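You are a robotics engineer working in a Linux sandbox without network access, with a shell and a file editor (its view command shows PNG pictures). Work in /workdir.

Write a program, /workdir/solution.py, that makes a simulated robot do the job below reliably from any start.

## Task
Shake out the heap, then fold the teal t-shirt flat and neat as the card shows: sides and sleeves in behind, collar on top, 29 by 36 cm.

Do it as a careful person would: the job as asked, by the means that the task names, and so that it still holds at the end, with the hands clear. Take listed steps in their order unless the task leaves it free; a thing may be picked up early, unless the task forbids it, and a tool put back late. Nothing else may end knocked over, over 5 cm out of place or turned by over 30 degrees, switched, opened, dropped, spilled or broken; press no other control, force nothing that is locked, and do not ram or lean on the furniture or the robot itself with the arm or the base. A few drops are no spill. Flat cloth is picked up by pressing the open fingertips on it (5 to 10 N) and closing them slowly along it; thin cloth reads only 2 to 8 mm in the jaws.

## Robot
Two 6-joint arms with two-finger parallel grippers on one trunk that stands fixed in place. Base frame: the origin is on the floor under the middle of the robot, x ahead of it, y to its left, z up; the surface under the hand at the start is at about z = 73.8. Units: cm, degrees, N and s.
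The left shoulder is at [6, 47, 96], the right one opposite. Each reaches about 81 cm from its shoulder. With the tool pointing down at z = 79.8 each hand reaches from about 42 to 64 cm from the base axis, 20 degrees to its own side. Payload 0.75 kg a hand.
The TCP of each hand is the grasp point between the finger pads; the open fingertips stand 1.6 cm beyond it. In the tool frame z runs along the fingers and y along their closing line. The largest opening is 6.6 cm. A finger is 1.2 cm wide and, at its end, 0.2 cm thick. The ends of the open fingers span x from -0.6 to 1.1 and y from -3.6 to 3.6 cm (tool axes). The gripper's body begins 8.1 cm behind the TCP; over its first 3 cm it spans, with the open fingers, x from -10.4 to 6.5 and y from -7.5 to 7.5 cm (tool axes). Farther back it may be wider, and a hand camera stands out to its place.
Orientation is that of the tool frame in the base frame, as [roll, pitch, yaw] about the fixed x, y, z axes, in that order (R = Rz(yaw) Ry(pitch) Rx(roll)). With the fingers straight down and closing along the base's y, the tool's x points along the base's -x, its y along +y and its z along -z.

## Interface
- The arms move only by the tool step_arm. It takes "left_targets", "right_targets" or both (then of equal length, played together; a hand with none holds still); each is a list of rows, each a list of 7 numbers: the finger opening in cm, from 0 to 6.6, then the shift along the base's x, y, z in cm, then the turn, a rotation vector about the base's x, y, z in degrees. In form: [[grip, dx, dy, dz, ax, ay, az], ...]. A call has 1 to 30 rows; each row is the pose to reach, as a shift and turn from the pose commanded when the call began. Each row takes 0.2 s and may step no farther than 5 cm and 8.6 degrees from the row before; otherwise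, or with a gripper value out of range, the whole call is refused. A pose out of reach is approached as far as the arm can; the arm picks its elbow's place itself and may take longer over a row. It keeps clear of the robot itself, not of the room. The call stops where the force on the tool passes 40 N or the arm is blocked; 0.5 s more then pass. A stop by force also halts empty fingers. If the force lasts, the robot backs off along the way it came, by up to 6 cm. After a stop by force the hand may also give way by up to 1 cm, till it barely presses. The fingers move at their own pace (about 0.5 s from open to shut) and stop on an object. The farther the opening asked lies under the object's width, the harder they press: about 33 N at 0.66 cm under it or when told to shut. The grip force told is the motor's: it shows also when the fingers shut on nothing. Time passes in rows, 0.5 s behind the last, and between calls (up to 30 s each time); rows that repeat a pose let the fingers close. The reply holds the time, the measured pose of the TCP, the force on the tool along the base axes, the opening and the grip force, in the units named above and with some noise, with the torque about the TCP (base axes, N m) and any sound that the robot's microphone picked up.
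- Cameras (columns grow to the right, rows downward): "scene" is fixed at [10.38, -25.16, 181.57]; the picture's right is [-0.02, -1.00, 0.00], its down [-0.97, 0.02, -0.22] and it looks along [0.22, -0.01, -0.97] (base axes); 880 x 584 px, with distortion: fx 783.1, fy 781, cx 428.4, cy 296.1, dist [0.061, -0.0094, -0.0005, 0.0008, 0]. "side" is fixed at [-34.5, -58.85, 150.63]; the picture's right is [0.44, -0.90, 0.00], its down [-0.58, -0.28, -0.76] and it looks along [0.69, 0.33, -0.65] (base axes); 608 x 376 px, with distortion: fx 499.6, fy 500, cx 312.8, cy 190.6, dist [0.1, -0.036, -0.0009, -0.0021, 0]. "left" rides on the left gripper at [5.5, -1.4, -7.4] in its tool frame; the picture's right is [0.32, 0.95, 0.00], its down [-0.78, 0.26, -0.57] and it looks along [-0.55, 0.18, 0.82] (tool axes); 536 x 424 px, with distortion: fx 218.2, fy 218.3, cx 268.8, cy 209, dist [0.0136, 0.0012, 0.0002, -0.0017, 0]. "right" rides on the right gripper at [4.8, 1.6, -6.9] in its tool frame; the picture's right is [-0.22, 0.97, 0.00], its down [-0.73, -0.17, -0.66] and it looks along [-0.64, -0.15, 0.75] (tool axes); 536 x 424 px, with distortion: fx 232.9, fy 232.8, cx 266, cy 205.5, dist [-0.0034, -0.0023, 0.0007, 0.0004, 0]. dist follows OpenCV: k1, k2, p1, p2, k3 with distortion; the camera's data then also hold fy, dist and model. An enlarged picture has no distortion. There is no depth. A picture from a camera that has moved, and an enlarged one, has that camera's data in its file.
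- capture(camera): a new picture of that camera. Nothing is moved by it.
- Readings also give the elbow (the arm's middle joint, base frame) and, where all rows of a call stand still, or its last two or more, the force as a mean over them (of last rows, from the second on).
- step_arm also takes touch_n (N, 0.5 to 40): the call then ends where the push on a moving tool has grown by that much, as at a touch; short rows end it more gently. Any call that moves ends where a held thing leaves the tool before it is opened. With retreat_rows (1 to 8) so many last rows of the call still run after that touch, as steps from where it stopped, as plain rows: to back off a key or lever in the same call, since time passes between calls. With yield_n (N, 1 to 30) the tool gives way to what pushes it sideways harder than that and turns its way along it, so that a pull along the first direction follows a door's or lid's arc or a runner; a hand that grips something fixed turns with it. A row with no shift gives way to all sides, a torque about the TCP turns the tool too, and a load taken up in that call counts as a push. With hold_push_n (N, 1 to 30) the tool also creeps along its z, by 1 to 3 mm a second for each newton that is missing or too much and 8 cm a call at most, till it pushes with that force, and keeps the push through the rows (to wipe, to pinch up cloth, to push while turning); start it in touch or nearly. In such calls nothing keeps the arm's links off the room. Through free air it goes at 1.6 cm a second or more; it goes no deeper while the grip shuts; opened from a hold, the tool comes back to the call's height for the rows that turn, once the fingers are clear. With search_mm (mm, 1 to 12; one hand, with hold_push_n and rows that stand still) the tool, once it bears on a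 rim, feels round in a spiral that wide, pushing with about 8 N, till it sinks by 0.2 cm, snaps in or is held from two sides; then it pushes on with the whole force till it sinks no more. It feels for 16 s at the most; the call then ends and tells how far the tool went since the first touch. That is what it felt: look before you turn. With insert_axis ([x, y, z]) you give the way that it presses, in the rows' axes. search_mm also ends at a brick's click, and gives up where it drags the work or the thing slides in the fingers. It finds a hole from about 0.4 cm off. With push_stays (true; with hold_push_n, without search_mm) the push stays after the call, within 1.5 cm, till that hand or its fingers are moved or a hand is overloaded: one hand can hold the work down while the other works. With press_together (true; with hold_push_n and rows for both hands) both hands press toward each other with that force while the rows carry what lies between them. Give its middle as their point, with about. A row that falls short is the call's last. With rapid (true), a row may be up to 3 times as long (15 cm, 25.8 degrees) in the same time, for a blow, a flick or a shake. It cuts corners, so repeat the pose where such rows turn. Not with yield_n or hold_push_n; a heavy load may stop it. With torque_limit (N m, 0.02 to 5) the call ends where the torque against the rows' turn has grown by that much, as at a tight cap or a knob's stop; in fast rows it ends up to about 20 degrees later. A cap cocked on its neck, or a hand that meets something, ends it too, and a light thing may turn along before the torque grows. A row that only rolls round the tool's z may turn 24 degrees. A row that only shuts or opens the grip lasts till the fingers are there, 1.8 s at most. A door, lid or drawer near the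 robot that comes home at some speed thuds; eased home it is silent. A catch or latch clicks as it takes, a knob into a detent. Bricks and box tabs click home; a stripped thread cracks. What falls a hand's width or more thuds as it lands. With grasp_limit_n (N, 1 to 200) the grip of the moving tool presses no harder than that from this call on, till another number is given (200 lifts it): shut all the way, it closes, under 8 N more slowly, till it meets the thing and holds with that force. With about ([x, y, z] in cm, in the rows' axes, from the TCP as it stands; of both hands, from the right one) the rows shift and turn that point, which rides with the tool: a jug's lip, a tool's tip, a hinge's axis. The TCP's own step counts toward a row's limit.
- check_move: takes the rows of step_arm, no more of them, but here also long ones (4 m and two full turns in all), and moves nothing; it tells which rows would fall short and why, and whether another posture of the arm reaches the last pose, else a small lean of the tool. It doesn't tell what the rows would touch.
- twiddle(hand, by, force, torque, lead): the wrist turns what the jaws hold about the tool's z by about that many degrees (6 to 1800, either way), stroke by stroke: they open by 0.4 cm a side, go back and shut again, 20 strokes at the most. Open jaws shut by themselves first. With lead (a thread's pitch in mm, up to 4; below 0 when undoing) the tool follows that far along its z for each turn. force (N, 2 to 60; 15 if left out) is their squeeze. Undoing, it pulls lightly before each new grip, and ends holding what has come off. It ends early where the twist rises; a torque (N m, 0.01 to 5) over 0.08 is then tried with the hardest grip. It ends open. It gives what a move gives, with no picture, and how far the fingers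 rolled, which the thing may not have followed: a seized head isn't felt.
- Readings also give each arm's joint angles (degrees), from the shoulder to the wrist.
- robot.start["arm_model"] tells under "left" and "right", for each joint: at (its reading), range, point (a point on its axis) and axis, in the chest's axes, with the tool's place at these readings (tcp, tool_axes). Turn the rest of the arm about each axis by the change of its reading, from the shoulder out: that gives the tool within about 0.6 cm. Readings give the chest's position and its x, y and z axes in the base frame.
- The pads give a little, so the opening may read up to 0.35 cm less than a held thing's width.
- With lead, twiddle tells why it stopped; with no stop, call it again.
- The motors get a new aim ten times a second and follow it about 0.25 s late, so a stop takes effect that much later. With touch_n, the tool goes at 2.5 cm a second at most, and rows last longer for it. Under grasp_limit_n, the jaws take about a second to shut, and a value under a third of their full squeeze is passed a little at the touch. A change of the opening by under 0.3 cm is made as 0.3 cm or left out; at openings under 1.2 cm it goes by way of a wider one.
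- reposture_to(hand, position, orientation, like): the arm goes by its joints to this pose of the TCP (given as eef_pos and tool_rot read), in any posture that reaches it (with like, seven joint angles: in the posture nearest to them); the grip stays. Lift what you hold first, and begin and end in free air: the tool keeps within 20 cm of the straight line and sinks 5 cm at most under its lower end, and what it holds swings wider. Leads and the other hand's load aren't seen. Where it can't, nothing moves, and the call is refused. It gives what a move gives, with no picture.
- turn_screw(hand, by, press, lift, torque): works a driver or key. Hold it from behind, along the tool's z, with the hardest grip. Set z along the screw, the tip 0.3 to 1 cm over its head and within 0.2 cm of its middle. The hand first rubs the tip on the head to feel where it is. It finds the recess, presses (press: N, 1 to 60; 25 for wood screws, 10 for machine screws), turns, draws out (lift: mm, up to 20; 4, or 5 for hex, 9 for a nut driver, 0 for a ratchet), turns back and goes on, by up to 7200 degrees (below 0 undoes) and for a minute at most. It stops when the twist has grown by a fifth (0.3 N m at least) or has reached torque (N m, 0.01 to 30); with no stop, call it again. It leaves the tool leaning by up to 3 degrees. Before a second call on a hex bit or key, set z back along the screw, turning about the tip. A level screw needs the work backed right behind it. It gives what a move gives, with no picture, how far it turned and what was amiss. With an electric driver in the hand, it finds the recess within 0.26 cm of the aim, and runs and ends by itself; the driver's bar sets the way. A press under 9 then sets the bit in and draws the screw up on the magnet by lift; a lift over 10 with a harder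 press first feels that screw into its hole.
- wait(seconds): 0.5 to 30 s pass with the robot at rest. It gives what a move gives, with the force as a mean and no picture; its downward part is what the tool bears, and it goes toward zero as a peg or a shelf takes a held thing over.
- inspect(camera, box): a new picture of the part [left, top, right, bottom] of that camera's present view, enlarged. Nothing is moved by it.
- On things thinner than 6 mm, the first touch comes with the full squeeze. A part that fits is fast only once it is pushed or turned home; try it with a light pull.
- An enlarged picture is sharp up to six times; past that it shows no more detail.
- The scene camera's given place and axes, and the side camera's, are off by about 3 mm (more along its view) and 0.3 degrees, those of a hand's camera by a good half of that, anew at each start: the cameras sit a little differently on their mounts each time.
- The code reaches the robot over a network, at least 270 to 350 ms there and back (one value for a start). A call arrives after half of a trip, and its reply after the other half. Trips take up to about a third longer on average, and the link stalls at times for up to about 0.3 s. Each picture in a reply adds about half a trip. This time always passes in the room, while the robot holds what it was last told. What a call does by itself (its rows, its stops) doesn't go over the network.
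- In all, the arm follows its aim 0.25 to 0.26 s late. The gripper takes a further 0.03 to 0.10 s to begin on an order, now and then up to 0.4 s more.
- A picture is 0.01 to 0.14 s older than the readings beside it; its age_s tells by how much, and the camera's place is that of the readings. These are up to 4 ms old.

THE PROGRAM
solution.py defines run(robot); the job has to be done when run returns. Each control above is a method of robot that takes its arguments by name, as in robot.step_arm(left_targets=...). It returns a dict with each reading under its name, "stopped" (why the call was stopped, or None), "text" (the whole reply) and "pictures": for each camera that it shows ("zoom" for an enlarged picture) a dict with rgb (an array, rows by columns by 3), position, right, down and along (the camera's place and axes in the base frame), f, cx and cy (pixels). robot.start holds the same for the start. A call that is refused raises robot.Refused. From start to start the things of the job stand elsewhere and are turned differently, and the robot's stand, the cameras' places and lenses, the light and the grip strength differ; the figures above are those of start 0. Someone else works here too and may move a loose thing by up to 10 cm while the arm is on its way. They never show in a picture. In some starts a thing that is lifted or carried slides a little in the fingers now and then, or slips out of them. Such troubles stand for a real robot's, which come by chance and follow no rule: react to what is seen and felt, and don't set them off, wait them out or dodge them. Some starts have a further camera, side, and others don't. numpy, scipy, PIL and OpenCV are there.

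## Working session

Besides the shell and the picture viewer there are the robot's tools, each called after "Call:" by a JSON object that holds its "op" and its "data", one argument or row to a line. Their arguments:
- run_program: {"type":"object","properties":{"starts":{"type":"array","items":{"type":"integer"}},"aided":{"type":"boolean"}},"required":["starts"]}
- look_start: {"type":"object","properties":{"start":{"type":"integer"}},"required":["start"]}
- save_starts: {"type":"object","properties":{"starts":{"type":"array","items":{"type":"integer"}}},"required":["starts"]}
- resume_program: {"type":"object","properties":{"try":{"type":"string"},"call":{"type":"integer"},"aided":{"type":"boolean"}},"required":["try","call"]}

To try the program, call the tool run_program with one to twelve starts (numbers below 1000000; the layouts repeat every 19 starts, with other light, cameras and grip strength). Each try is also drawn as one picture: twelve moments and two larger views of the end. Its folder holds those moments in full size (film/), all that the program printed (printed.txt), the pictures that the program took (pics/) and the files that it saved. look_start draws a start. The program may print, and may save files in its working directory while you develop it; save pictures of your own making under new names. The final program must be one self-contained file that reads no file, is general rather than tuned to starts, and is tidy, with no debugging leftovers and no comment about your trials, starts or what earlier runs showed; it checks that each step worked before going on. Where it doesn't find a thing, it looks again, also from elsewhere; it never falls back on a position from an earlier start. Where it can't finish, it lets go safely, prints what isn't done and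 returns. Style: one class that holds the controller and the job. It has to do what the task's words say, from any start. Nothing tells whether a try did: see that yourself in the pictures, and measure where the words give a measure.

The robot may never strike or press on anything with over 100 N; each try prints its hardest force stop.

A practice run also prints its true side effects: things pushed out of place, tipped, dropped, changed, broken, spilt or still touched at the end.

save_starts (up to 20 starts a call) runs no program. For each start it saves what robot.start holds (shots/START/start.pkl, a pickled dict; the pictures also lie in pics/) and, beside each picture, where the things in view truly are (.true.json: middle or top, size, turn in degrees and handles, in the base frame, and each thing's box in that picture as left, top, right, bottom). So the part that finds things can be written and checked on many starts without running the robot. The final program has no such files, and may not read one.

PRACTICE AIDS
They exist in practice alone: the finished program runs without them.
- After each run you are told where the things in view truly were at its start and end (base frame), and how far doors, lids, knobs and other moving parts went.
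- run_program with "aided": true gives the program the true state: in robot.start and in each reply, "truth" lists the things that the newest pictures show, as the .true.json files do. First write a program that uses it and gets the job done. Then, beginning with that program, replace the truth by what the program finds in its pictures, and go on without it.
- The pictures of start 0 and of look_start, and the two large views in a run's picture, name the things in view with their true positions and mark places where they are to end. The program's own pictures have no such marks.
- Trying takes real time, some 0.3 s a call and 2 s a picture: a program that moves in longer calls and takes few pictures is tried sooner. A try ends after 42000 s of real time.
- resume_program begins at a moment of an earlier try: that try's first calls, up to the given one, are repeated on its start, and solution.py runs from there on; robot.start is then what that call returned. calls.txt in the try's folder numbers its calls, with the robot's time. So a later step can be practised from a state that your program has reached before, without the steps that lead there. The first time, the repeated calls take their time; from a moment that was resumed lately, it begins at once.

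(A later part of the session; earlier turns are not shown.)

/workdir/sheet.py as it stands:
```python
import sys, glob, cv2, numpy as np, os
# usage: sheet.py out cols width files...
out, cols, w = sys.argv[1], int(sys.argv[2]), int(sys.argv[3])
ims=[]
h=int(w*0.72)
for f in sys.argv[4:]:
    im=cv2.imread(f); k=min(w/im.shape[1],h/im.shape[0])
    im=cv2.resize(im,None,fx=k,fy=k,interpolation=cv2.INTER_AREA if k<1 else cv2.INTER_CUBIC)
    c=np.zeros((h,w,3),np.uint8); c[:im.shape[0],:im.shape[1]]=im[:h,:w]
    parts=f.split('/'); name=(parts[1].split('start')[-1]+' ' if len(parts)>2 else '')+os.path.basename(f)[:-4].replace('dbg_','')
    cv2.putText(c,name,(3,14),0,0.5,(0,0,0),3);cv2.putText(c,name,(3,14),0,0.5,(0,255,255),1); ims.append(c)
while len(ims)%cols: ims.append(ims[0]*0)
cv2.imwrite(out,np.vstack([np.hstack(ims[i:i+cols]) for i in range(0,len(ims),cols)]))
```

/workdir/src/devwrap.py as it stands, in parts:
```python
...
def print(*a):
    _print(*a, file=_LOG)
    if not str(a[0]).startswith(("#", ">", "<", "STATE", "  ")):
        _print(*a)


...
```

View /workdir/view/a.png

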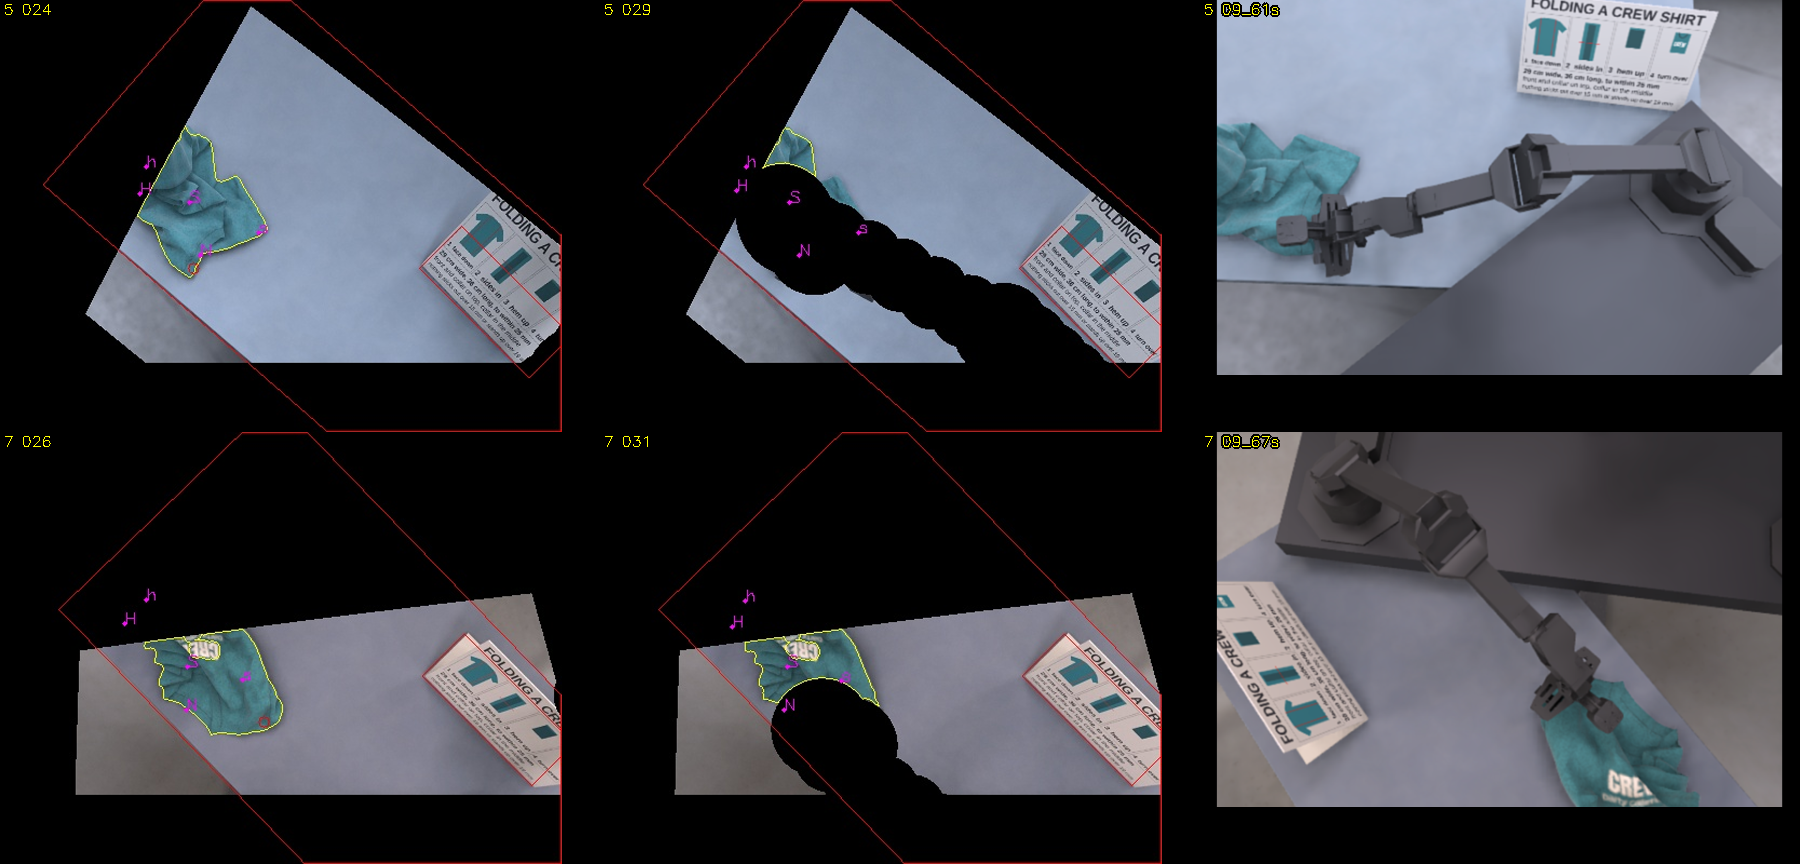

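```bash
cd /workdir; for s in 0 17 13 3 15 9 12; do echo $s $(ls runs/028_start$s | grep dbg); done; python3 sheet.py view/a.png 4 480 $(for s in 0 17 13 3; do ls runs/028_start$s/dbg* | tail -n +4; done)
```

```text
0 dbg_008.jpg dbg_016.jpg dbg_025.jpg dbg_037.jpg dbg_050.jpg dbg_060.jpg dbg_065.jpg dbg_070.jpg
17 dbg_008.jpg dbg_016.jpg dbg_025.jpg dbg_038.jpg dbg_048.jpg dbg_053.jpg dbg_062.jpg dbg_067.jpg
13 dbg_008.jpg dbg_016.jpg dbg_024.jpg dbg_037.jpg dbg_042.jpg
3 dbg_008.jpg dbg_016.jpg dbg_025.jpg dbg_038.jpg dbg_051.jpg dbg_061.jpg dbg_066.jpg dbg_075.jpg dbg_076.jpg
15 dbg_008.jpg dbg_016.jpg dbg_024.jpg dbg_037.jpg dbg_050.jpg dbg_051.jpg
9 dbg_008.jpg dbg_016.jpg dbg_025.jpg dbg_033.jpg dbg_046.jpg dbg_056.jpg dbg_061.jpg dbg_062.jpg
12 dbg_008.jpg dbg_016.jpg dbg_024.jpg dbg_037.jpg dbg_050.jpg dbg_060.jpg dbg_065.jpg dbg_074.jpg dbg_075.jpg
```

View /workdir/view/a.png

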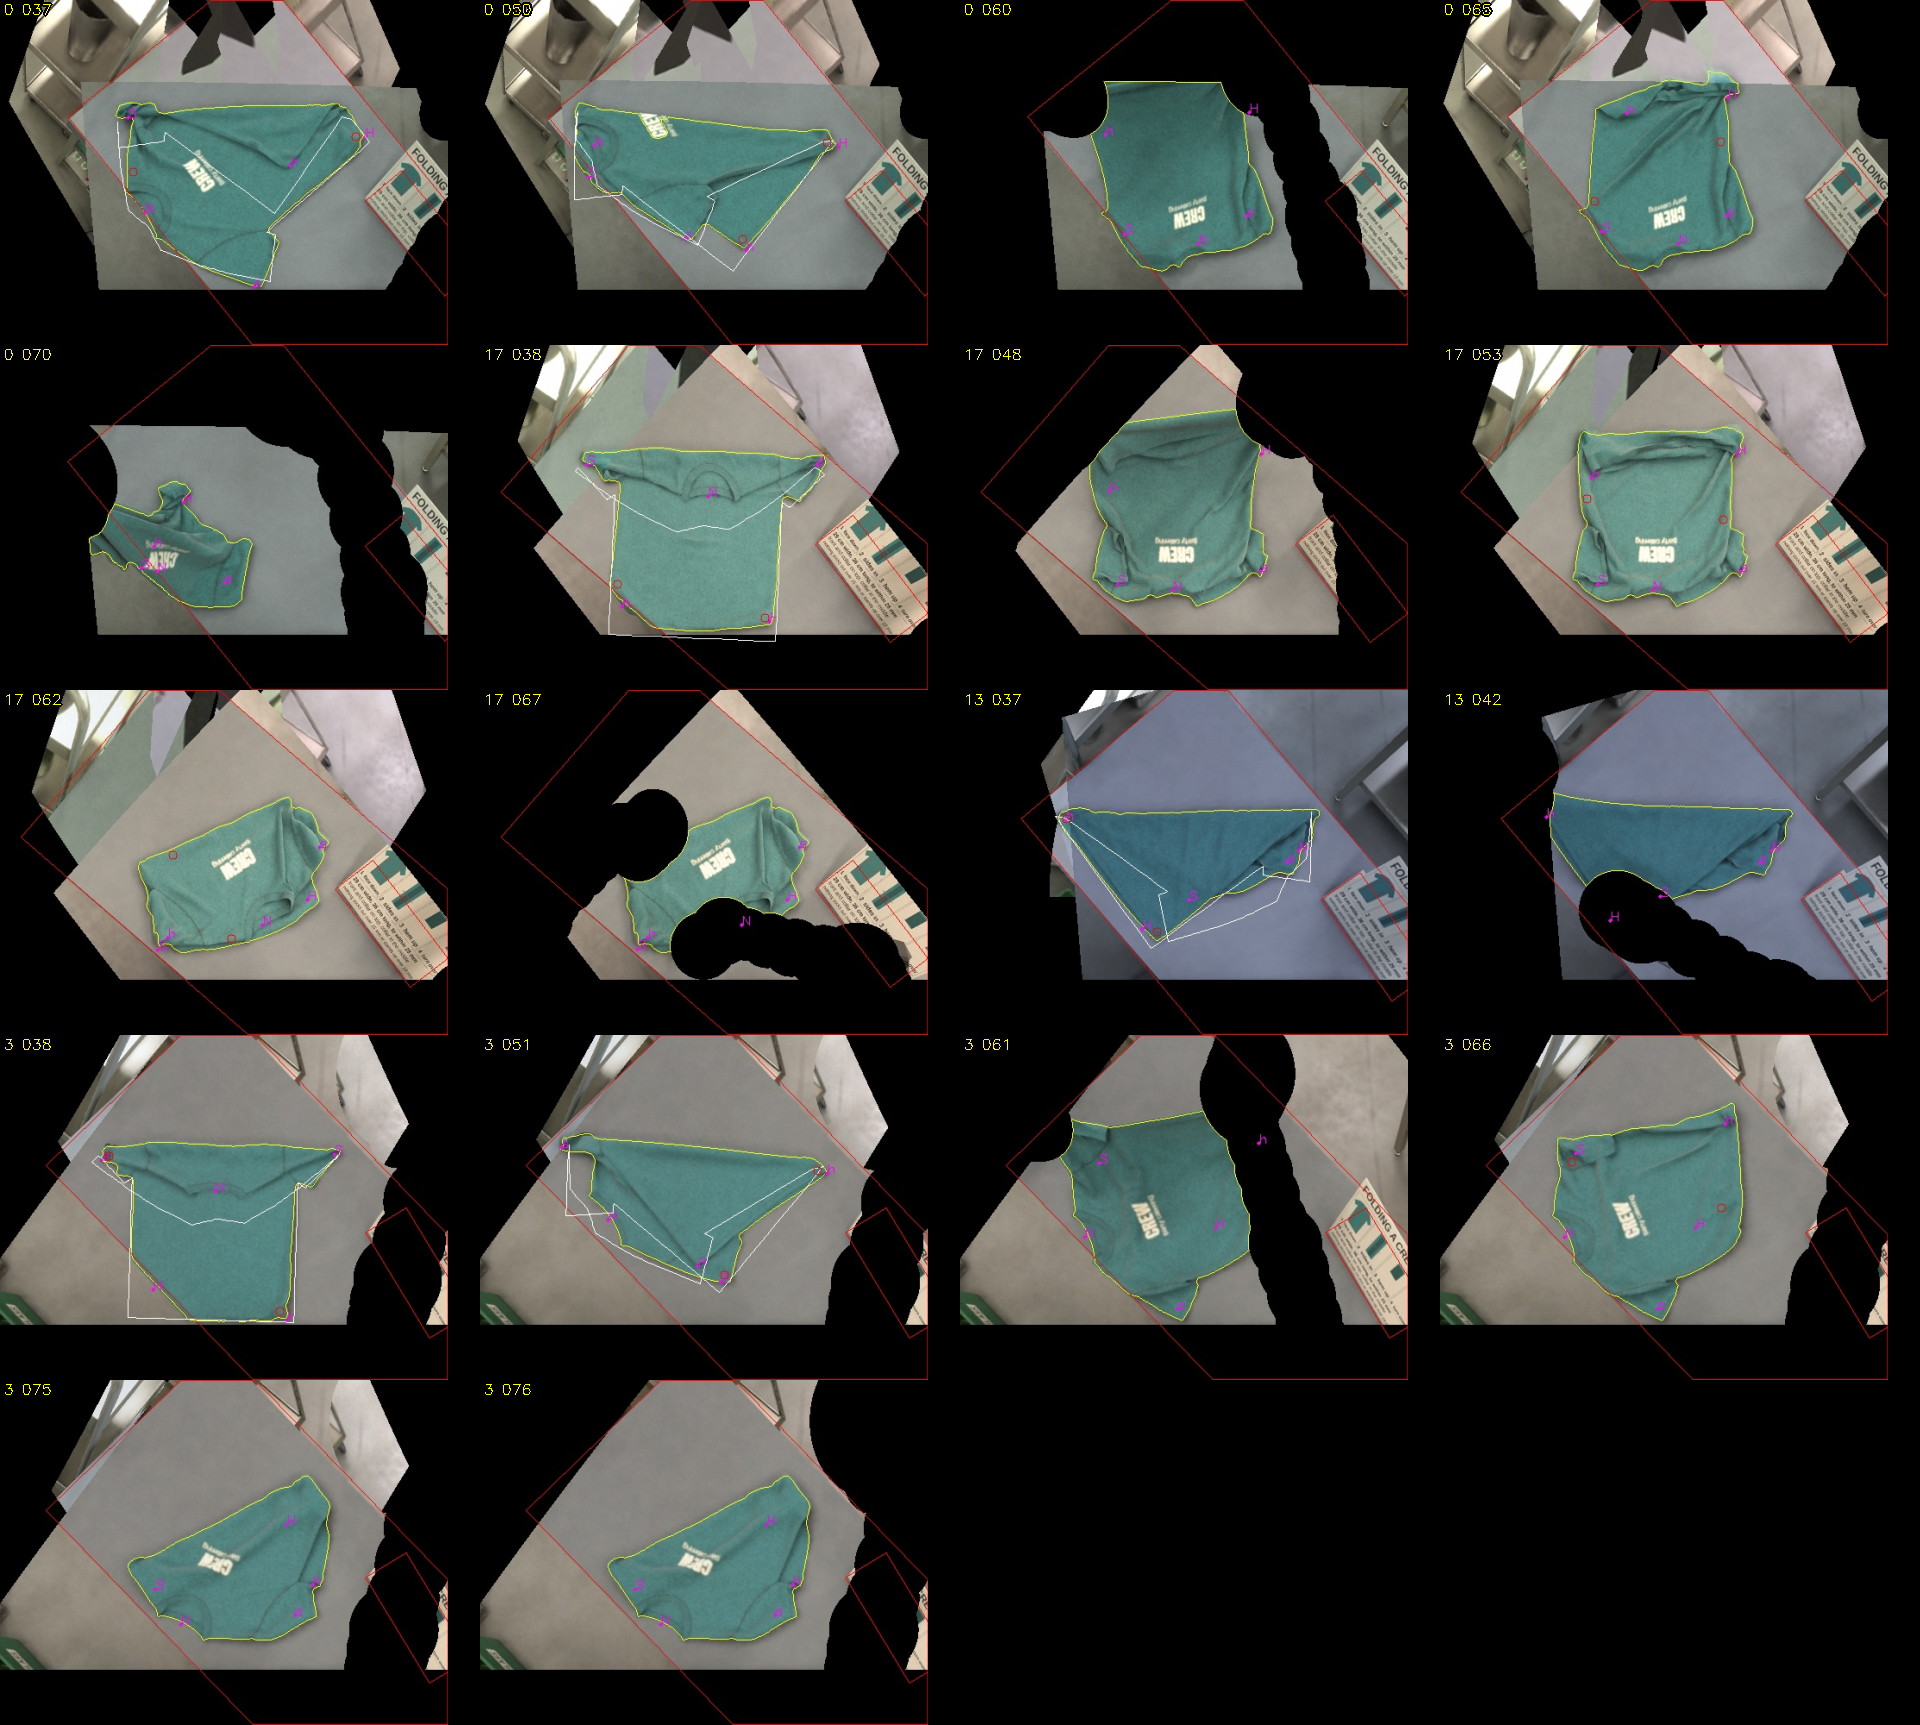

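```bash
cd /workdir; grep -v STATE runs/028_start0/log.txt | cut -c1-210 | sed -n '/#50 /,/#66 /p'; ls runs/014_start0 runs/014_start0/pics runs/015_start0/pics runs/028_start0/pics runs/028_start0/film runs/007_start0/pics| head -120
```

```text
#50 right 1/3008
   TRUTH [[62.4, -43.8, 75.0], [32.4, -17.0, 74.1], [53.7, 28.7, 68.8], [36.0, 0.7, 74.0]] neck [62.7, 27.0, 74.4] open 0.55 top 76.8
< spread [[72.73, 29.75], [65.08, -39.81]]
> next_hold [[72.73, 29.75], [65.08, -39.81]]
< recognise [[72.7, 29.8], [65.1, -39.8]] 0.907 [[26.6, -13.2, 12.6], [64.1, -42.2, 5.0]]
< next_hold ['left', {'left': [35.73, -16.1], 'right': [63.77, -40.49]}, [23.75, 0.0]]
> pinch {'left': [[35.73, -16.1], -64.77], 'right': [[63.77, -40.49], 6.43]}
#51 step_arm 13/3021 t=144.6 | l [35.4 -15.1 76.4] e[0.1 0.0 0.1] F[-2.5 4.9 9.0] w3.98 g0 | r [63.6 -40.8 76.3] e[-0.1 -0.3 -0.4] F[0.9 0.5 0.5] w4.03 g0
#52 step_arm 39/3060 t=147.2 | l [35.4 -15.1 76.4] e[0.1 0.0 0.0] F[-1.2 2.1 6.8] w4.00 g0 | r [63.9 -40.7 75.8] e[0.1 -0.2 -0.5] F[-3.5 -0.7 6.2] w4.03 g0
#53 step_arm 57/3117 t=151.8 | l [36.0 -15.2 76.3] e[0.6 -0.0 -0.1] F[2.6 -2.8 6.9] w0.33 g14 | r [64.1 -39.9 75.8] e[0.2 0.8 0.0] F[4.5 1.3 9.9] w0.50 g13
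> lay_open
< best_place [[27.0, -10.0], 8.0]
> hang_out 43.5 70
> note_hold
< note_hold [[49.64, -27.92], 48.07, 38.27]
#54 step_arm 21/3139 t=153.4 | l [35.4 -14.5 88.0] e[0.0 0.6 -3.9] F[0.9 -0.7 -1.4] w0.28 g33 | r [63.7 -40.2 89.5] e[-0.2 0.5 -2.5] F[0.6 0.7 -1.4] w0.30 g33
#55 step_arm 44/3182 t=157.5 | l [54.2 15.6 142.4] e[0.2 -0.4 -1.5] F[-3.5 2.3 -3.8] w0.28 g33 | r [55.5 -22.9 141.9] e[1.5 1.1 -2.1] F[-0.1 0.7 -1.2] w0.30 g33
< tension -0.8
#56 step_arm 9/3192 t=158.6 | l [54.5 16.7 142.1] e[0.5 -1.0 -1.9] F[-1.9 -0.1 -3.3] w0.28 g33 | r [55.5 -24.4 142.3] e[1.5 1.4 -1.6] F[4.0 2.4 1.0] w0.30 g33
< tension 1.25
#57 step_arm 8/3200 t=159.6 | l [54.5 17.6 141.8] e[0.5 -1.9 -2.2] F[1.8 -5.0 0.6] w0.28 g33 | r [54.9 -25.4 142.5] e[0.9 2.1 -1.4] F[0.5 3.1 -0.9] w0.30 g33
< tension 4.05
#58 step_arm 31/3231 t=162.3 | l [54.0 18.0 144.6] e[-0.0 -1.5 -1.4] F[-3.0 -1.6 -5.0] w0.28 g32 | r [54.3 -25.8 144.8] e[0.3 1.7 -1.2] F[-2.1 1.2 -5.0] w0.28 g33
< hang_out 46.98
#59 step_arm 61/3291 t=168.2 | l [66.2 17.7 93.9] e[-1.1 -1.7 -1.0] F[-0.8 -2.5 1.1] w0.25 g34 | r [73.1 -24.8 93.7] e[-0.8 2.4 -1.3] F[-5.1 1.2 -0.1] w0.28 g33
#60 scene 6/3297
   TRUTH [[72.5, -23.7, 91.4], [66.1, 18.1, 90.0], [37.3, 12.6, 61.2], [42.4, -23.0, 74.0]] neck [34.4, -9.0, 74.3] open 0.54 top 93.5
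> find_print 8.0
< find_print [[40.23, -7.26], 25.0]
#61 step_arm 20/3318 t=170.3 | l [70.4 17.6 85.2] e[-1.0 -1.3 -1.8] F[-4.5 1.2 -0.5] w0.25 g33 | r [77.2 -23.7 85.6] e[-0.5 1.9 -1.3] F[-6.4 0.0 -0.1] w0.25 g33
#62 step_arm 18/3336 t=174.8 | l [48.6 44.1 116.3] e[0.6 0.1 -1.6] F[1.0 0.1 -1.1] w6.60 g0 | r [48.9 -52.1 116.7] e[0.9 -0.1 -1.2] F[0.9 -1.0 -0.5] w6.55 g0
< lay_open 8.0
> fold_across 8.0
> look_at_front 8.0
#63 scene 1/3337
#64 left 1/3338
#65 right 1/3339
   TRUTH [[76.8, -23.3, 77.0], [72.3, 5.9, 74.4], [37.9, 13.3, 61.4], [42.4, -23.0, 74.0]] neck [34.4, -9.0, 74.3] open 0.6 top 78.8
> find_print 8.0
< find_print [[40.22, -7.22], 25.0]
< look_at_front [[40.22, -7.22], 25.0]
> reach_of_cloth [54.26, -0.66] 115.0
< reach_of_cloth 19.7
> reach_of_cloth [54.26, -0.66] -65.0
< reach_of_cloth 25.4
> pinch {'left': [[46.87, 15.2], -65.0], 'right': [[63.9, -21.33], 115.0]} 3.5
#66 step_arm 8/3347 t=180.4 | l [46.6 15.5 76.1] e[-0.2 0.3 -0.7] F[-1.0 0.9 0.6] w3.50 g0 | r [63.4 -22.4 75.8] e[-0.3 -0.2 -0.6] F[-3.1 -0.9 1.5] w3.50 g0
runs/007_start0/pics:
042_scene.json
042_scene.png
048_scene.json
048_scene.png
049_side.json
049_side.png
052_scene.json
052_scene.png
053_side.json
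053_side.png
057_scene.json
057_scene.png
058_side.json
058_side.png

runs/014_start0:
calls.txt
film
film.png
pics
printed.txt
solution.py

runs/014_start0/pics:
055_scene.json
055_scene.png
067_scene.json
067_scene.png
068_side.json
068_side.png

runs/015_start0/pics:
056_scene.json
056_scene.png
069_scene.json
069_scene.png
075_scene.json
075_scene.png
076_side.json
076_side.png
078_scene.json
078_scene.png
084_scene.json
084_scene.png
085_side.json
085_side.png

runs/028_start0/film:
00_0s.png
01_7s.png
02_24s.png
03_41s.png
04_60s.png
05_82s.png
06_101s.png
07_119s.png
08_139s.png
09_168s.png
10_175s.png
11_196s.png

runs/028_start0/pics:
000_left.json
000_left.png
000_right.json
000_right.png
000_scene.json
000_scene.png
000_side.json
000_side.png
002_scene.json
002_scene.png
003_left.json
003_left.png
005_scene.json
005_scene.png
006_scene.json
006_scene.png
007_left.json
007_left.png
008_right.json
008_right.png
017_left.json
017_left.png
019_scene.json
019_scene.png
029_right.json
029_right.png
031_scene.json
031_scene.png
045_scene.json
045_scene.png
046_left.json
046_left.png
047_right.json
047_right.png
062_scene.json
062_scene.png
063_left.json
063_left.png
064_right.json
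064_right.png
077_scene.json
077_scene.png
080_scene.json
080_scene.png
081_left.json
081_left.png
082_right.json
082_right.png
088_scene.json
088_scene.png
```

```bash
cd /workdir; python3 sheet.py view/a.png 3 640 runs/028_start0/pics/077_scene.png runs/028_start0/film/09_168s.png runs/015_start0/pics/056_scene.png runs/015_start0/pics/069_scene.png runs/015_start0/pics/075_scene.png $(ls runs/020_start0/pics/*scene.png | tail -1); cat dev/e18.py | head -60
```

```text
def spade(s, h, xy, inward, facing, lean, g, height=0.0, tilt=0):
    """pose with the outer fingertip at xy"""
    u = np.append(along(inward), 0)
    R = Rot.from_rotvec(np.cross([0, 0, -1.0], u) * lean, degrees=True) * attitude(facing, tilt)
    y = R.apply([0, 1.0, 0]); y *= np.sign(y @ u)
    return (np.array([*xy, s.table + height]) + y * (g / 2 + 0.2) - TIP * R.apply([0, 0, 1.0]), R, g)

def run(robot):
    s = Base(robot)
    th = 25; d = along(th); n = along(th + 90)
    A = np.array([27.6, -0.6]); B = np.array([57.7, 13.4]) - 1.8 * d
    S = lambda z, **k: dict(right=spade(s, "right", A - 1.2 * d, th, th + 90, 10, 6.6, z), left=s.level("left", B, th - 90, z, 4.5), **k)
    s.carry(dict(right=([*(A + 2 * d), s.table + 18], th + 90), left=([*B, s.table + 18], th - 90)))
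    s.go(S(10), S(2.0, step=3), S(0.3, step=1))
    for h in HANDS: s.resync(h)
    s.go({**{h: () for h in HANDS}, "rows": 8}, hold_push_n=4)
    s.shot("right")
    for h in HANDS: s.resync(h)
    D = np.append(d, 0)
    s.go(dict(right=(s.p["right"] + 1.8 * D - [0, 0, 0.45], None, 1.5), left=(s.p["left"] - [0, 0, 0.3], None, 1.5), rows=8))
    s.shot("right")
    s.go({h: (None, None, 0) for h in HANDS})
    w = np.linalg.norm((s.p["left"] - s.p["right"])[:2]); print("w", w)
    def P(a, z, w, **k):
        leg = s.pair(c + a * along(th), th, w, z, **k)
        return {**leg, **{h: (leg[h][0], leg[h][1] + 90) for h in HANDS}}
    c = (s.p["left"] + s.p["right"])[:2] / 2; th -= 90
    s.carry(P(0, 12, w + 1, step=3))
    s.shot("right"); s.shot("left"); s.tell()
    legs = [P(5, 35, w + 2.5)]
    th = -20; c = np.array([35, -4.])
    s.carry(*legs, P(0, 56, w + 2.5), P(0, 52, w + 2.5, step=8), P(0, 58, w + 2.5, step=8), {"rows": 2})
    s.shot("side"); s.tell()
    s.carry(P(0, 53, w + 2.5), P(4, 49, w + 2.5, step=3), P(10, 46, w + 2.5, step=3), P(28, 30.5, w + 2.5, step=4), P(27, 28, w + 2.5, step=3),
            P(19, 25, w + 2.5, step=4), P(4, 11, w + 2, step=4), P(-1, 4, w + 1, step=3), P(-2, 2.8, w, step=1))
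    s.let_go()
    s.survey("done"); s.shot("side")
```

View /workdir/view/a.png

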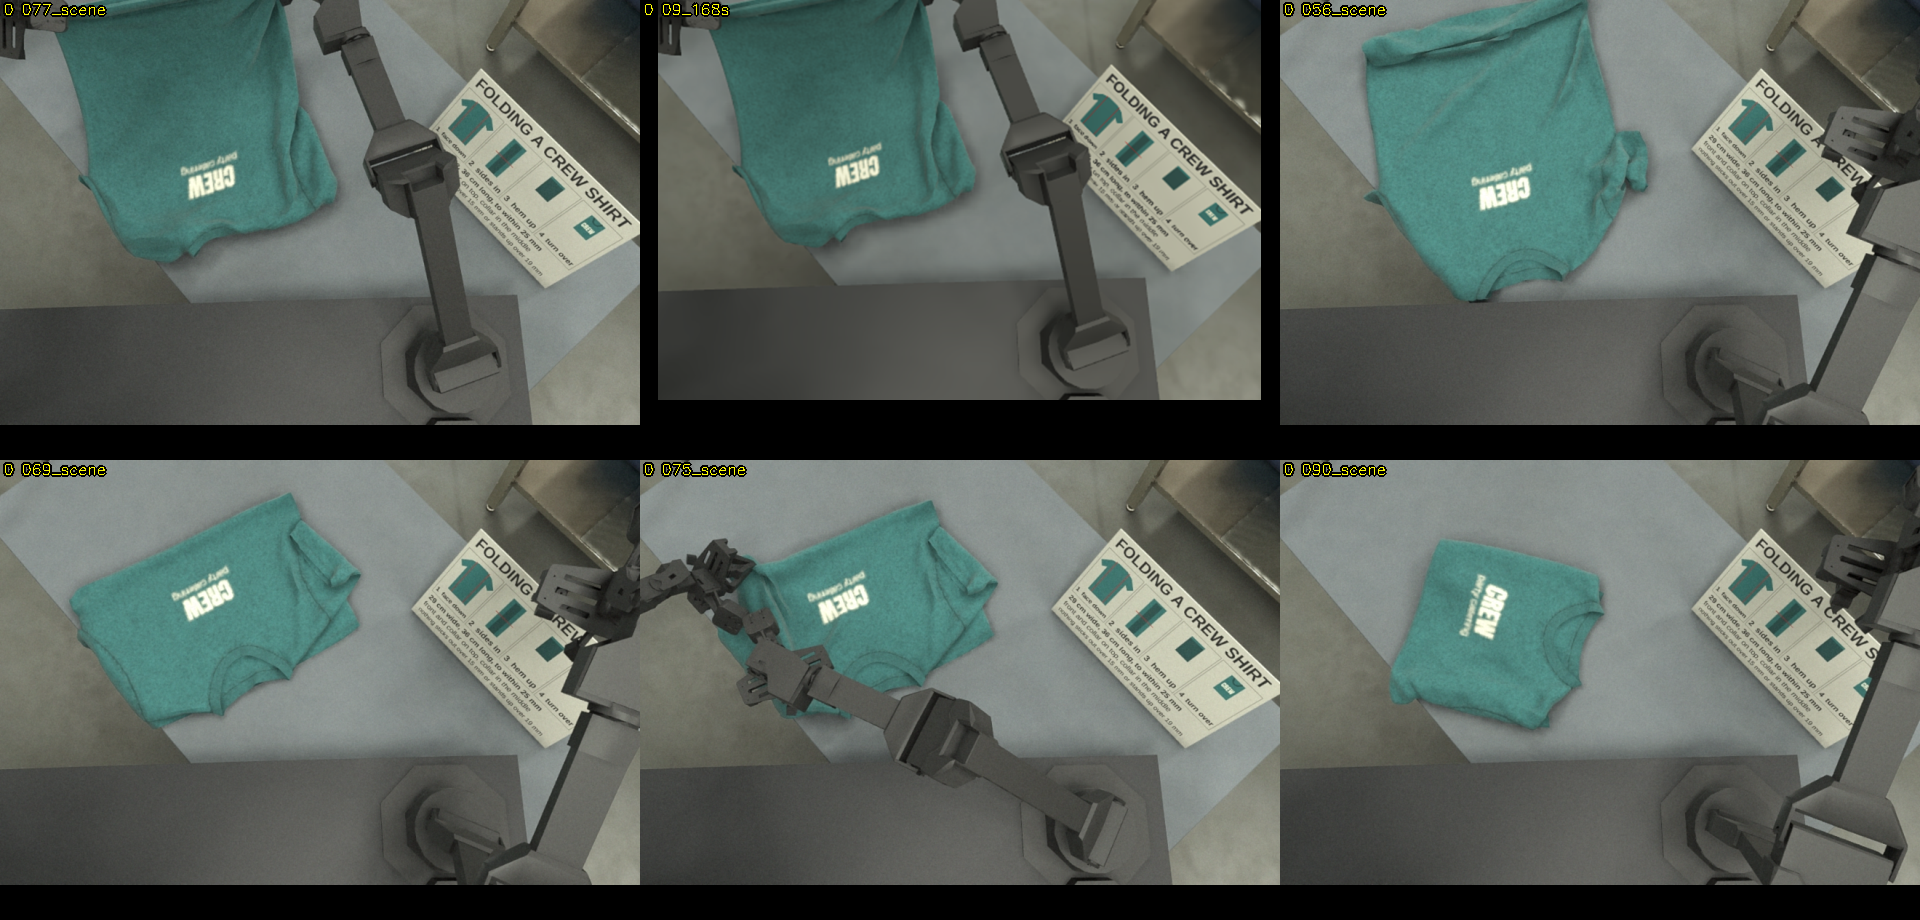

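```bash
cd /workdir; for r in 018 019 020; do echo == $r; cut -c1-260 runs/${r}_start0/printed.txt | tail -22; ls runs/${r}_start0/pics; done; cat shots/0/pics/*scene.true.json | head -80
```

```text
== 018
#1 step_arm real 2/2 t=121.2 | l [29.31, 0.58, 91.41] err [-0.1  0.3 -0.4] F [-1.9, 3.3, -0.2] w 6.60 gf 0.1 | r [41.18, -26.23, 92.33] err [-0.5 -0.2  0.5] F [-2.3, -0.9, 0.8] w 6.60 gf 0.0
#2 step_arm real 7/9 t=125.0 | l [27.93, -0.49, 76.19] err [-0.3 -0.2  0.8] F [-1.3, 2.5, 12.5] w 4.95 gf 0.1 | r [39.29, -26.8, 76.92] err [-0.4  0.2  1. ] F [-0.5, -0.4, 1.8] w 5.00 gf 0.0
#3 capture real 5/14
#4 capture real 5/19
#5 step_arm real 14/33 t=127.6 | l [28.21, -0.46, 76.22] err [-4.1 -2.1  0.9] F [0.7, 0.2, 4.2] w 4.97 gf 0.0 | r [39.6, -26.64, 76.81] err [-4.1 -1.6  0.9] F [-4.4, -2.5, 6.7] w 5.00 gf 0.2 STOPPED stopped in row 4 (right hand): the force on the tool passed i
#6 capture real 4/37
#7 capture real 5/42
#8 step_arm real 16/58 t=130.3 | l [29.95, 0.25, 75.79] err [-0.7 -0.6  0.9] F [-2.6, 1.7, 8.2] w 1.07 gf 0.3 | r [42.68, -25.26, 75.84] err [0.3 0.5 1. ] F [-3.1, -0.5, 14.2] w 1.05 gf 0.1
#9 step_arm real 15/73 t=131.8 | l [29.97, 0.23, 75.74] err [-0.1 -0.3  0.6] F [-0.7, 2.2, 5.8] w 0.40 gf 7.9 | r [42.65, -25.33, 75.74] err [0.8 0.6 0.8] F [2.4, 2.1, 8.3] w 0.45 gf 11.3
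#10 capture real 3/76
#11 capture real 6/82
#12 step_arm real 23/105 t=135.1 | l [29.92, 0.68, 83.92] err [-0.2  0.1 -1.5] F [0.3, -0.6, -1.6] w 0.38 gf 6.9 | r [41.9, -26.07, 84.53] err [ 0.  -0.1 -0.7] F [-0.2, 0.2, -1.1] w 0.30 gf 5.4
#13 capture real 4/109
#14 capture real 5/115
#15 capture real 6/121
   TRUTH lift [[42.0, -31.8, 76.9], [25.3, 5.3, 73.1], [31.6, 10.2, 64.7], [51.6, -32.4, 77.3]] neck [33.0, -13.5, 81.5] open 0.44 top 84.2
#16 capture real 6/127
073_right.json
073_right.png
074_left.json
074_left.png
076_right.json
076_right.png
078_left.json
078_left.png
081_right.json
081_right.png
082_left.json
082_left.png
085_right.json
085_right.png
086_left.json
086_left.png
087_scene.json
087_scene.png
088_side.json
088_side.png
== 019
#1 step_arm real 2/2 t=121.1 | l [29.26, 0.66, 91.4] err [-0.2  0.4 -0.4] F [-1.8, 3.1, -0.3] w 6.60 gf 0.1 | r [41.09, -26.22, 92.4] err [-0.6 -0.2  0.6] F [-2.3, -0.8, 0.7] w 6.60 gf 0.0
#2 step_arm real 5/7 t=123.4 | l [28.81, 0.07, 76.38] err [-0.2 -0.  -0. ] F [0.4, -0.3, 2.0] w 6.60 gf 0.1 | r [41.13, -26.16, 77.36] err [-0.2  0.1  1. ] F [0.2, -0.1, 1.6] w 6.60 gf 0.0
#3 step_arm real 23/30 t=125.9 | l [28.88, -0.02, 76.32] err [ 0.1 -0.1 -0.1] F [-0.6, 0.0, 6.5] w 6.58 gf 0.1 | r [41.0, -26.27, 76.07] err [-0.1 -0.1 -1.3] F [-3.4, -2.9, 7.6] w 6.60 gf 0.1
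#4 capture real 4/35
#5 capture real 5/40
#6 step_arm real 19/59 t=128.8 | l [28.75, -0.07, 76.03] err [-1.  -0.5  0.4] F [0.9, -0.6, 5.1] w 4.10 gf 0.0 | r [40.84, -26.35, 75.74] err [-1.1 -0.5  0.4] F [-4.3, -2.7, 9.4] w 3.90 gf 2.6 STOPPED stopped in row 5 (right hand): the force on the tool passed
#7 capture real 4/63
#8 capture real 5/68
#9 step_arm real 24/92 t=132.1 | l [29.51, 0.18, 75.9] err [-0.1 -0.2  0.1] F [0.3, -1.0, -0.1] w 1.55 gf 0.3 | r [41.75, -25.84, 75.84] err [0.  0.1 0.3] F [-0.6, -0.1, 0.9] w 1.32 gf 0.5
#10 capture real 5/97
#11 capture real 7/104
#12 step_arm real 74/179 t=139.1 | l [29.56, 0.21, 75.9] err [-0.1 -0.1  0.1] F [0.3, -1.5, 3.8] w 0.40 gf 32.7 | r [41.73, -25.82, 75.84] err [-0.   0.1  0.3] F [-0.9, -1.8, 2.0] w 0.42 gf 6.5
#13 step_arm real 19/198 t=140.8 | l [29.6, 0.55, 84.46] err [-0.1  0.2 -1.4] F [0.9, -0.8, -1.1] w 0.40 gf 33.0 | r [41.64, -25.9, 84.81] err [-0.1  0.  -0.7] F [-0.3, 0.7, -1.4] w 0.40 gf 5.2
#14 capture real 4/202
#15 capture real 5/208
   TRUTH  [[40.5, -33.5, 78.1], [26.9, 1.4, 78.3], [30.1, 8.6, 65.5], [49.5, -32.8, 77.1]] neck [33.2, -13.5, 82.5] open 0.42 top 85.3
074_right.json
074_right.png
075_left.json
075_left.png
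078_right.json
078_right.png
079_left.json
079_left.png
081_right.json
081_right.png
082_left.json
082_left.png
086_right.json
086_right.png
087_left.json
087_left.png
== 020
#1 step_arm real 2/2 t=121.1 | l [55.73, 12.92, 91.17] err [-0.3  0.3 -0.6] F [-4.2, 2.5, -0.3] w 6.60 gf 0.1 | r [29.05, 0.01, 92.12] err [-0.4 -0.2  0.3] F [-1.9, -2.8, 0.1] w 6.60 gf 0.0
#2 step_arm real 9/11 t=123.5 | l [55.55, 12.96, 75.96] err [-0.4  0.1  0.3] F [-4.2, 3.0, 8.6] w 4.50 gf 1.0 | r [29.26, 0.14, 77.01] err [-0.1 -0.1  0.7] F [-0.2, -0.2, 1.5] w 6.60 gf 0.0
#3 step_arm real 25/36 t=126.0 | l [55.57, 12.95, 75.97] err [ 0. -0.  0.] F [0.4, -0.2, 6.2] w 4.50 gf 0.3 | r [29.23, 0.01, 75.79] err [-0.  -0.1 -1.2] F [-3.2, -6.2, 9.3] w 6.60 gf 0.0
#4 capture real 4/40
#5 step_arm real 30/71 t=129.0 | l [55.27, 12.49, 75.99] err [-0.3 -0.5  0.3] F [-2.1, 1.5, 9.9] w 1.50 gf 3.6 | r [30.88, 1.13, 75.61] err [0.  0.4 0.3] F [-2.8, -4.4, 6.4] w 1.40 gf 1.2
#6 capture real 6/76
#7 step_arm real 80/156 t=135.4 | l [55.27, 12.48, 76.01] err [-0.3 -0.5  0.3] F [-2.3, -0.1, 9.5] w 0.80 gf 8.3 | r [31.01, 1.19, 75.64] err [0.1 0.4 0.3] F [-1.1, -0.4, 6.2] w 0.68 gf 8.5
w 27.547272483806957
#8 step_arm real 21/176 t=137.1 | l [55.37, 12.38, 83.77] err [-0.8 -0.5 -2. ] F [4.2, -5.1, -1.7] w 0.33 gf 32.9 | r [31.05, 0.52, 84.05] err [ 0.8 -0.3 -1.8] F [1.9, 1.8, -1.6] w 0.62 gf 7.4
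#9 capture real 5/181
#10 capture real 6/187
   TRUTH  [[43.0, -32.5, 74.0], [28.1, 2.6, 78.6], [34.0, 12.8, 67.2], [51.6, -30.8, 76.0]] neck [32.1, -12.3, 77.3] open 0.44 top 85.0
#11 step_arm real 38/225 t=141.8 | l [40.28, 9.35, 131.88] err [ 0.1 -0.8  0.1] F [-2.7, 1.9, -4.3] w 0.33 gf 33.1 | r [30.57, -17.16, 131.75] err [ 0.7  1.  -0.1] F [-1.1, 0.5, -3.9] w 0.60 gf 6.3
#12 capture real 4/229
   TRUTH  [[29.5, -19.0, 93.1], [28.9, -18.1, 125.2], [29.6, -8.3, 112.5], [39.9, -12.9, 83.4]] neck [31.2, -20.4, 119.5] open 0.11 top 132.8
#13 step_arm real 64/292 t=148.6 | l [37.81, 9.38, 77.18] err [-0.  -0.2  0.6] F [0.2, -1.2, 1.3] w 0.30 gf 32.4 | r [28.68, -15.95, 76.86] err [0.3 0.3 0.3] F [1.0, -0.1, 2.5] w 0.60 gf 6.4
#14 step_arm real 13/305 t=149.9 | l [37.79, 9.73, 76.86] err [-0.1 -0.1  0.3] F [1.4, -1.2, 1.4] w 3.50 gf 0.1 | r [28.66, -15.98, 76.81] err [0.3 0.5 0.2] F [-0.1, -0.1, 0.0] w 3.50 gf 0.0
#15 step_arm real 12/318 t=151.8 | l [34.76, 13.69, 99.82] err [ 0.1  0.2 -1. ] F [0.2, -0.8, -1.1] w 3.50 gf 0.1 | r [26.36, -19.23, 99.57] err [ 0.3  0.3 -1.2] F [0.2, -0.5, -1.7] w 3.50 gf 0.1
#16 step_arm real 3/320 t=156.4 | l [32.3, 47.62, 115.78] err [ 0.3 -0.4 -0.2] F [0.5, 0.8, -0.7] w 3.50 gf 0.1 | r [32.22, -57.36, 115.89] err [ 0.2  0.6 -0.1] F [-1.7, 0.9, -1.1] w 3.50 gf 0.0
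#17 capture real 1/321
   TRUTH done [[39.8, -21.6, 74.0], [28.8, -17.4, 74.0], [39.3, -9.9, 75.0], [39.2, -11.5, 73.9]] neck [40.4, -24.5, 74.3] open 0.32 top 79.0
#18 capture real 1/322
074_right.json
074_right.png
077_right.json
077_right.png
081_right.json
081_right.png
082_left.json
082_left.png
084_side.json
084_side.png
090_scene.json
090_scene.png
091_side.json
091_side.png
{"time_s": 0.0, "things": [{"name": "teal t-shirt", "centre": [35.5, -13.3, 78.2], "corners": [[35.8, -24.8, 74.1], [50.8, -9.0, 74.6], [33.9, -0.4, 74.9], [25.6, -13.3, 80.0]], "top_z": 88.3, "own_corners": [[42.1, -20.0, 74.2], [33.3, -13.7, 74.0], [50.2, -11.4, 75.0], [35.3, -22.4, 74.0]], "lies_open": 0.12, "neck": [30.8, -2.9, 74.3], "box": [242, 188, 419, 358]}, {"name": "folding card", "centre": [37.9, -62.9, 83.7], "size": [36.0, 14.3, 19.6], "yaw": -141.0, "tilt": 0, "foot_top_z": [73.8, 93.5], "box": [581, 91, 889, 397]}]}
```

```bash
cd /workdir; python3 - <<'E'
import cv2
for n,b in (('091_side',(170,100,400,260)),('084_side',(100,0,450,260)),('090_scene',(120,80,480,400))):
    im=cv2.imread('runs/020_start0/pics/%s.png'%n); cv2.imwrite('view/c_%s.png'%n,im[b[1]:b[3],b[0]:b[2]])
im=cv2.imread('runs/020_start0/film.png'); print(im.shape)
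cv2.imwrite('view/c_film.png',im[im.shape[0]*3//5:])
E
python3 sheet.py view/a.png 3 600 view/c_091_side.png view/c_084_side.png view/c_090_scene.png runs/020_start0/pics/074_right.png runs/020_start0/pics/081_right.png runs/020_start0/pics/082_left.png
```

```text
(1000, 1280, 3)
```

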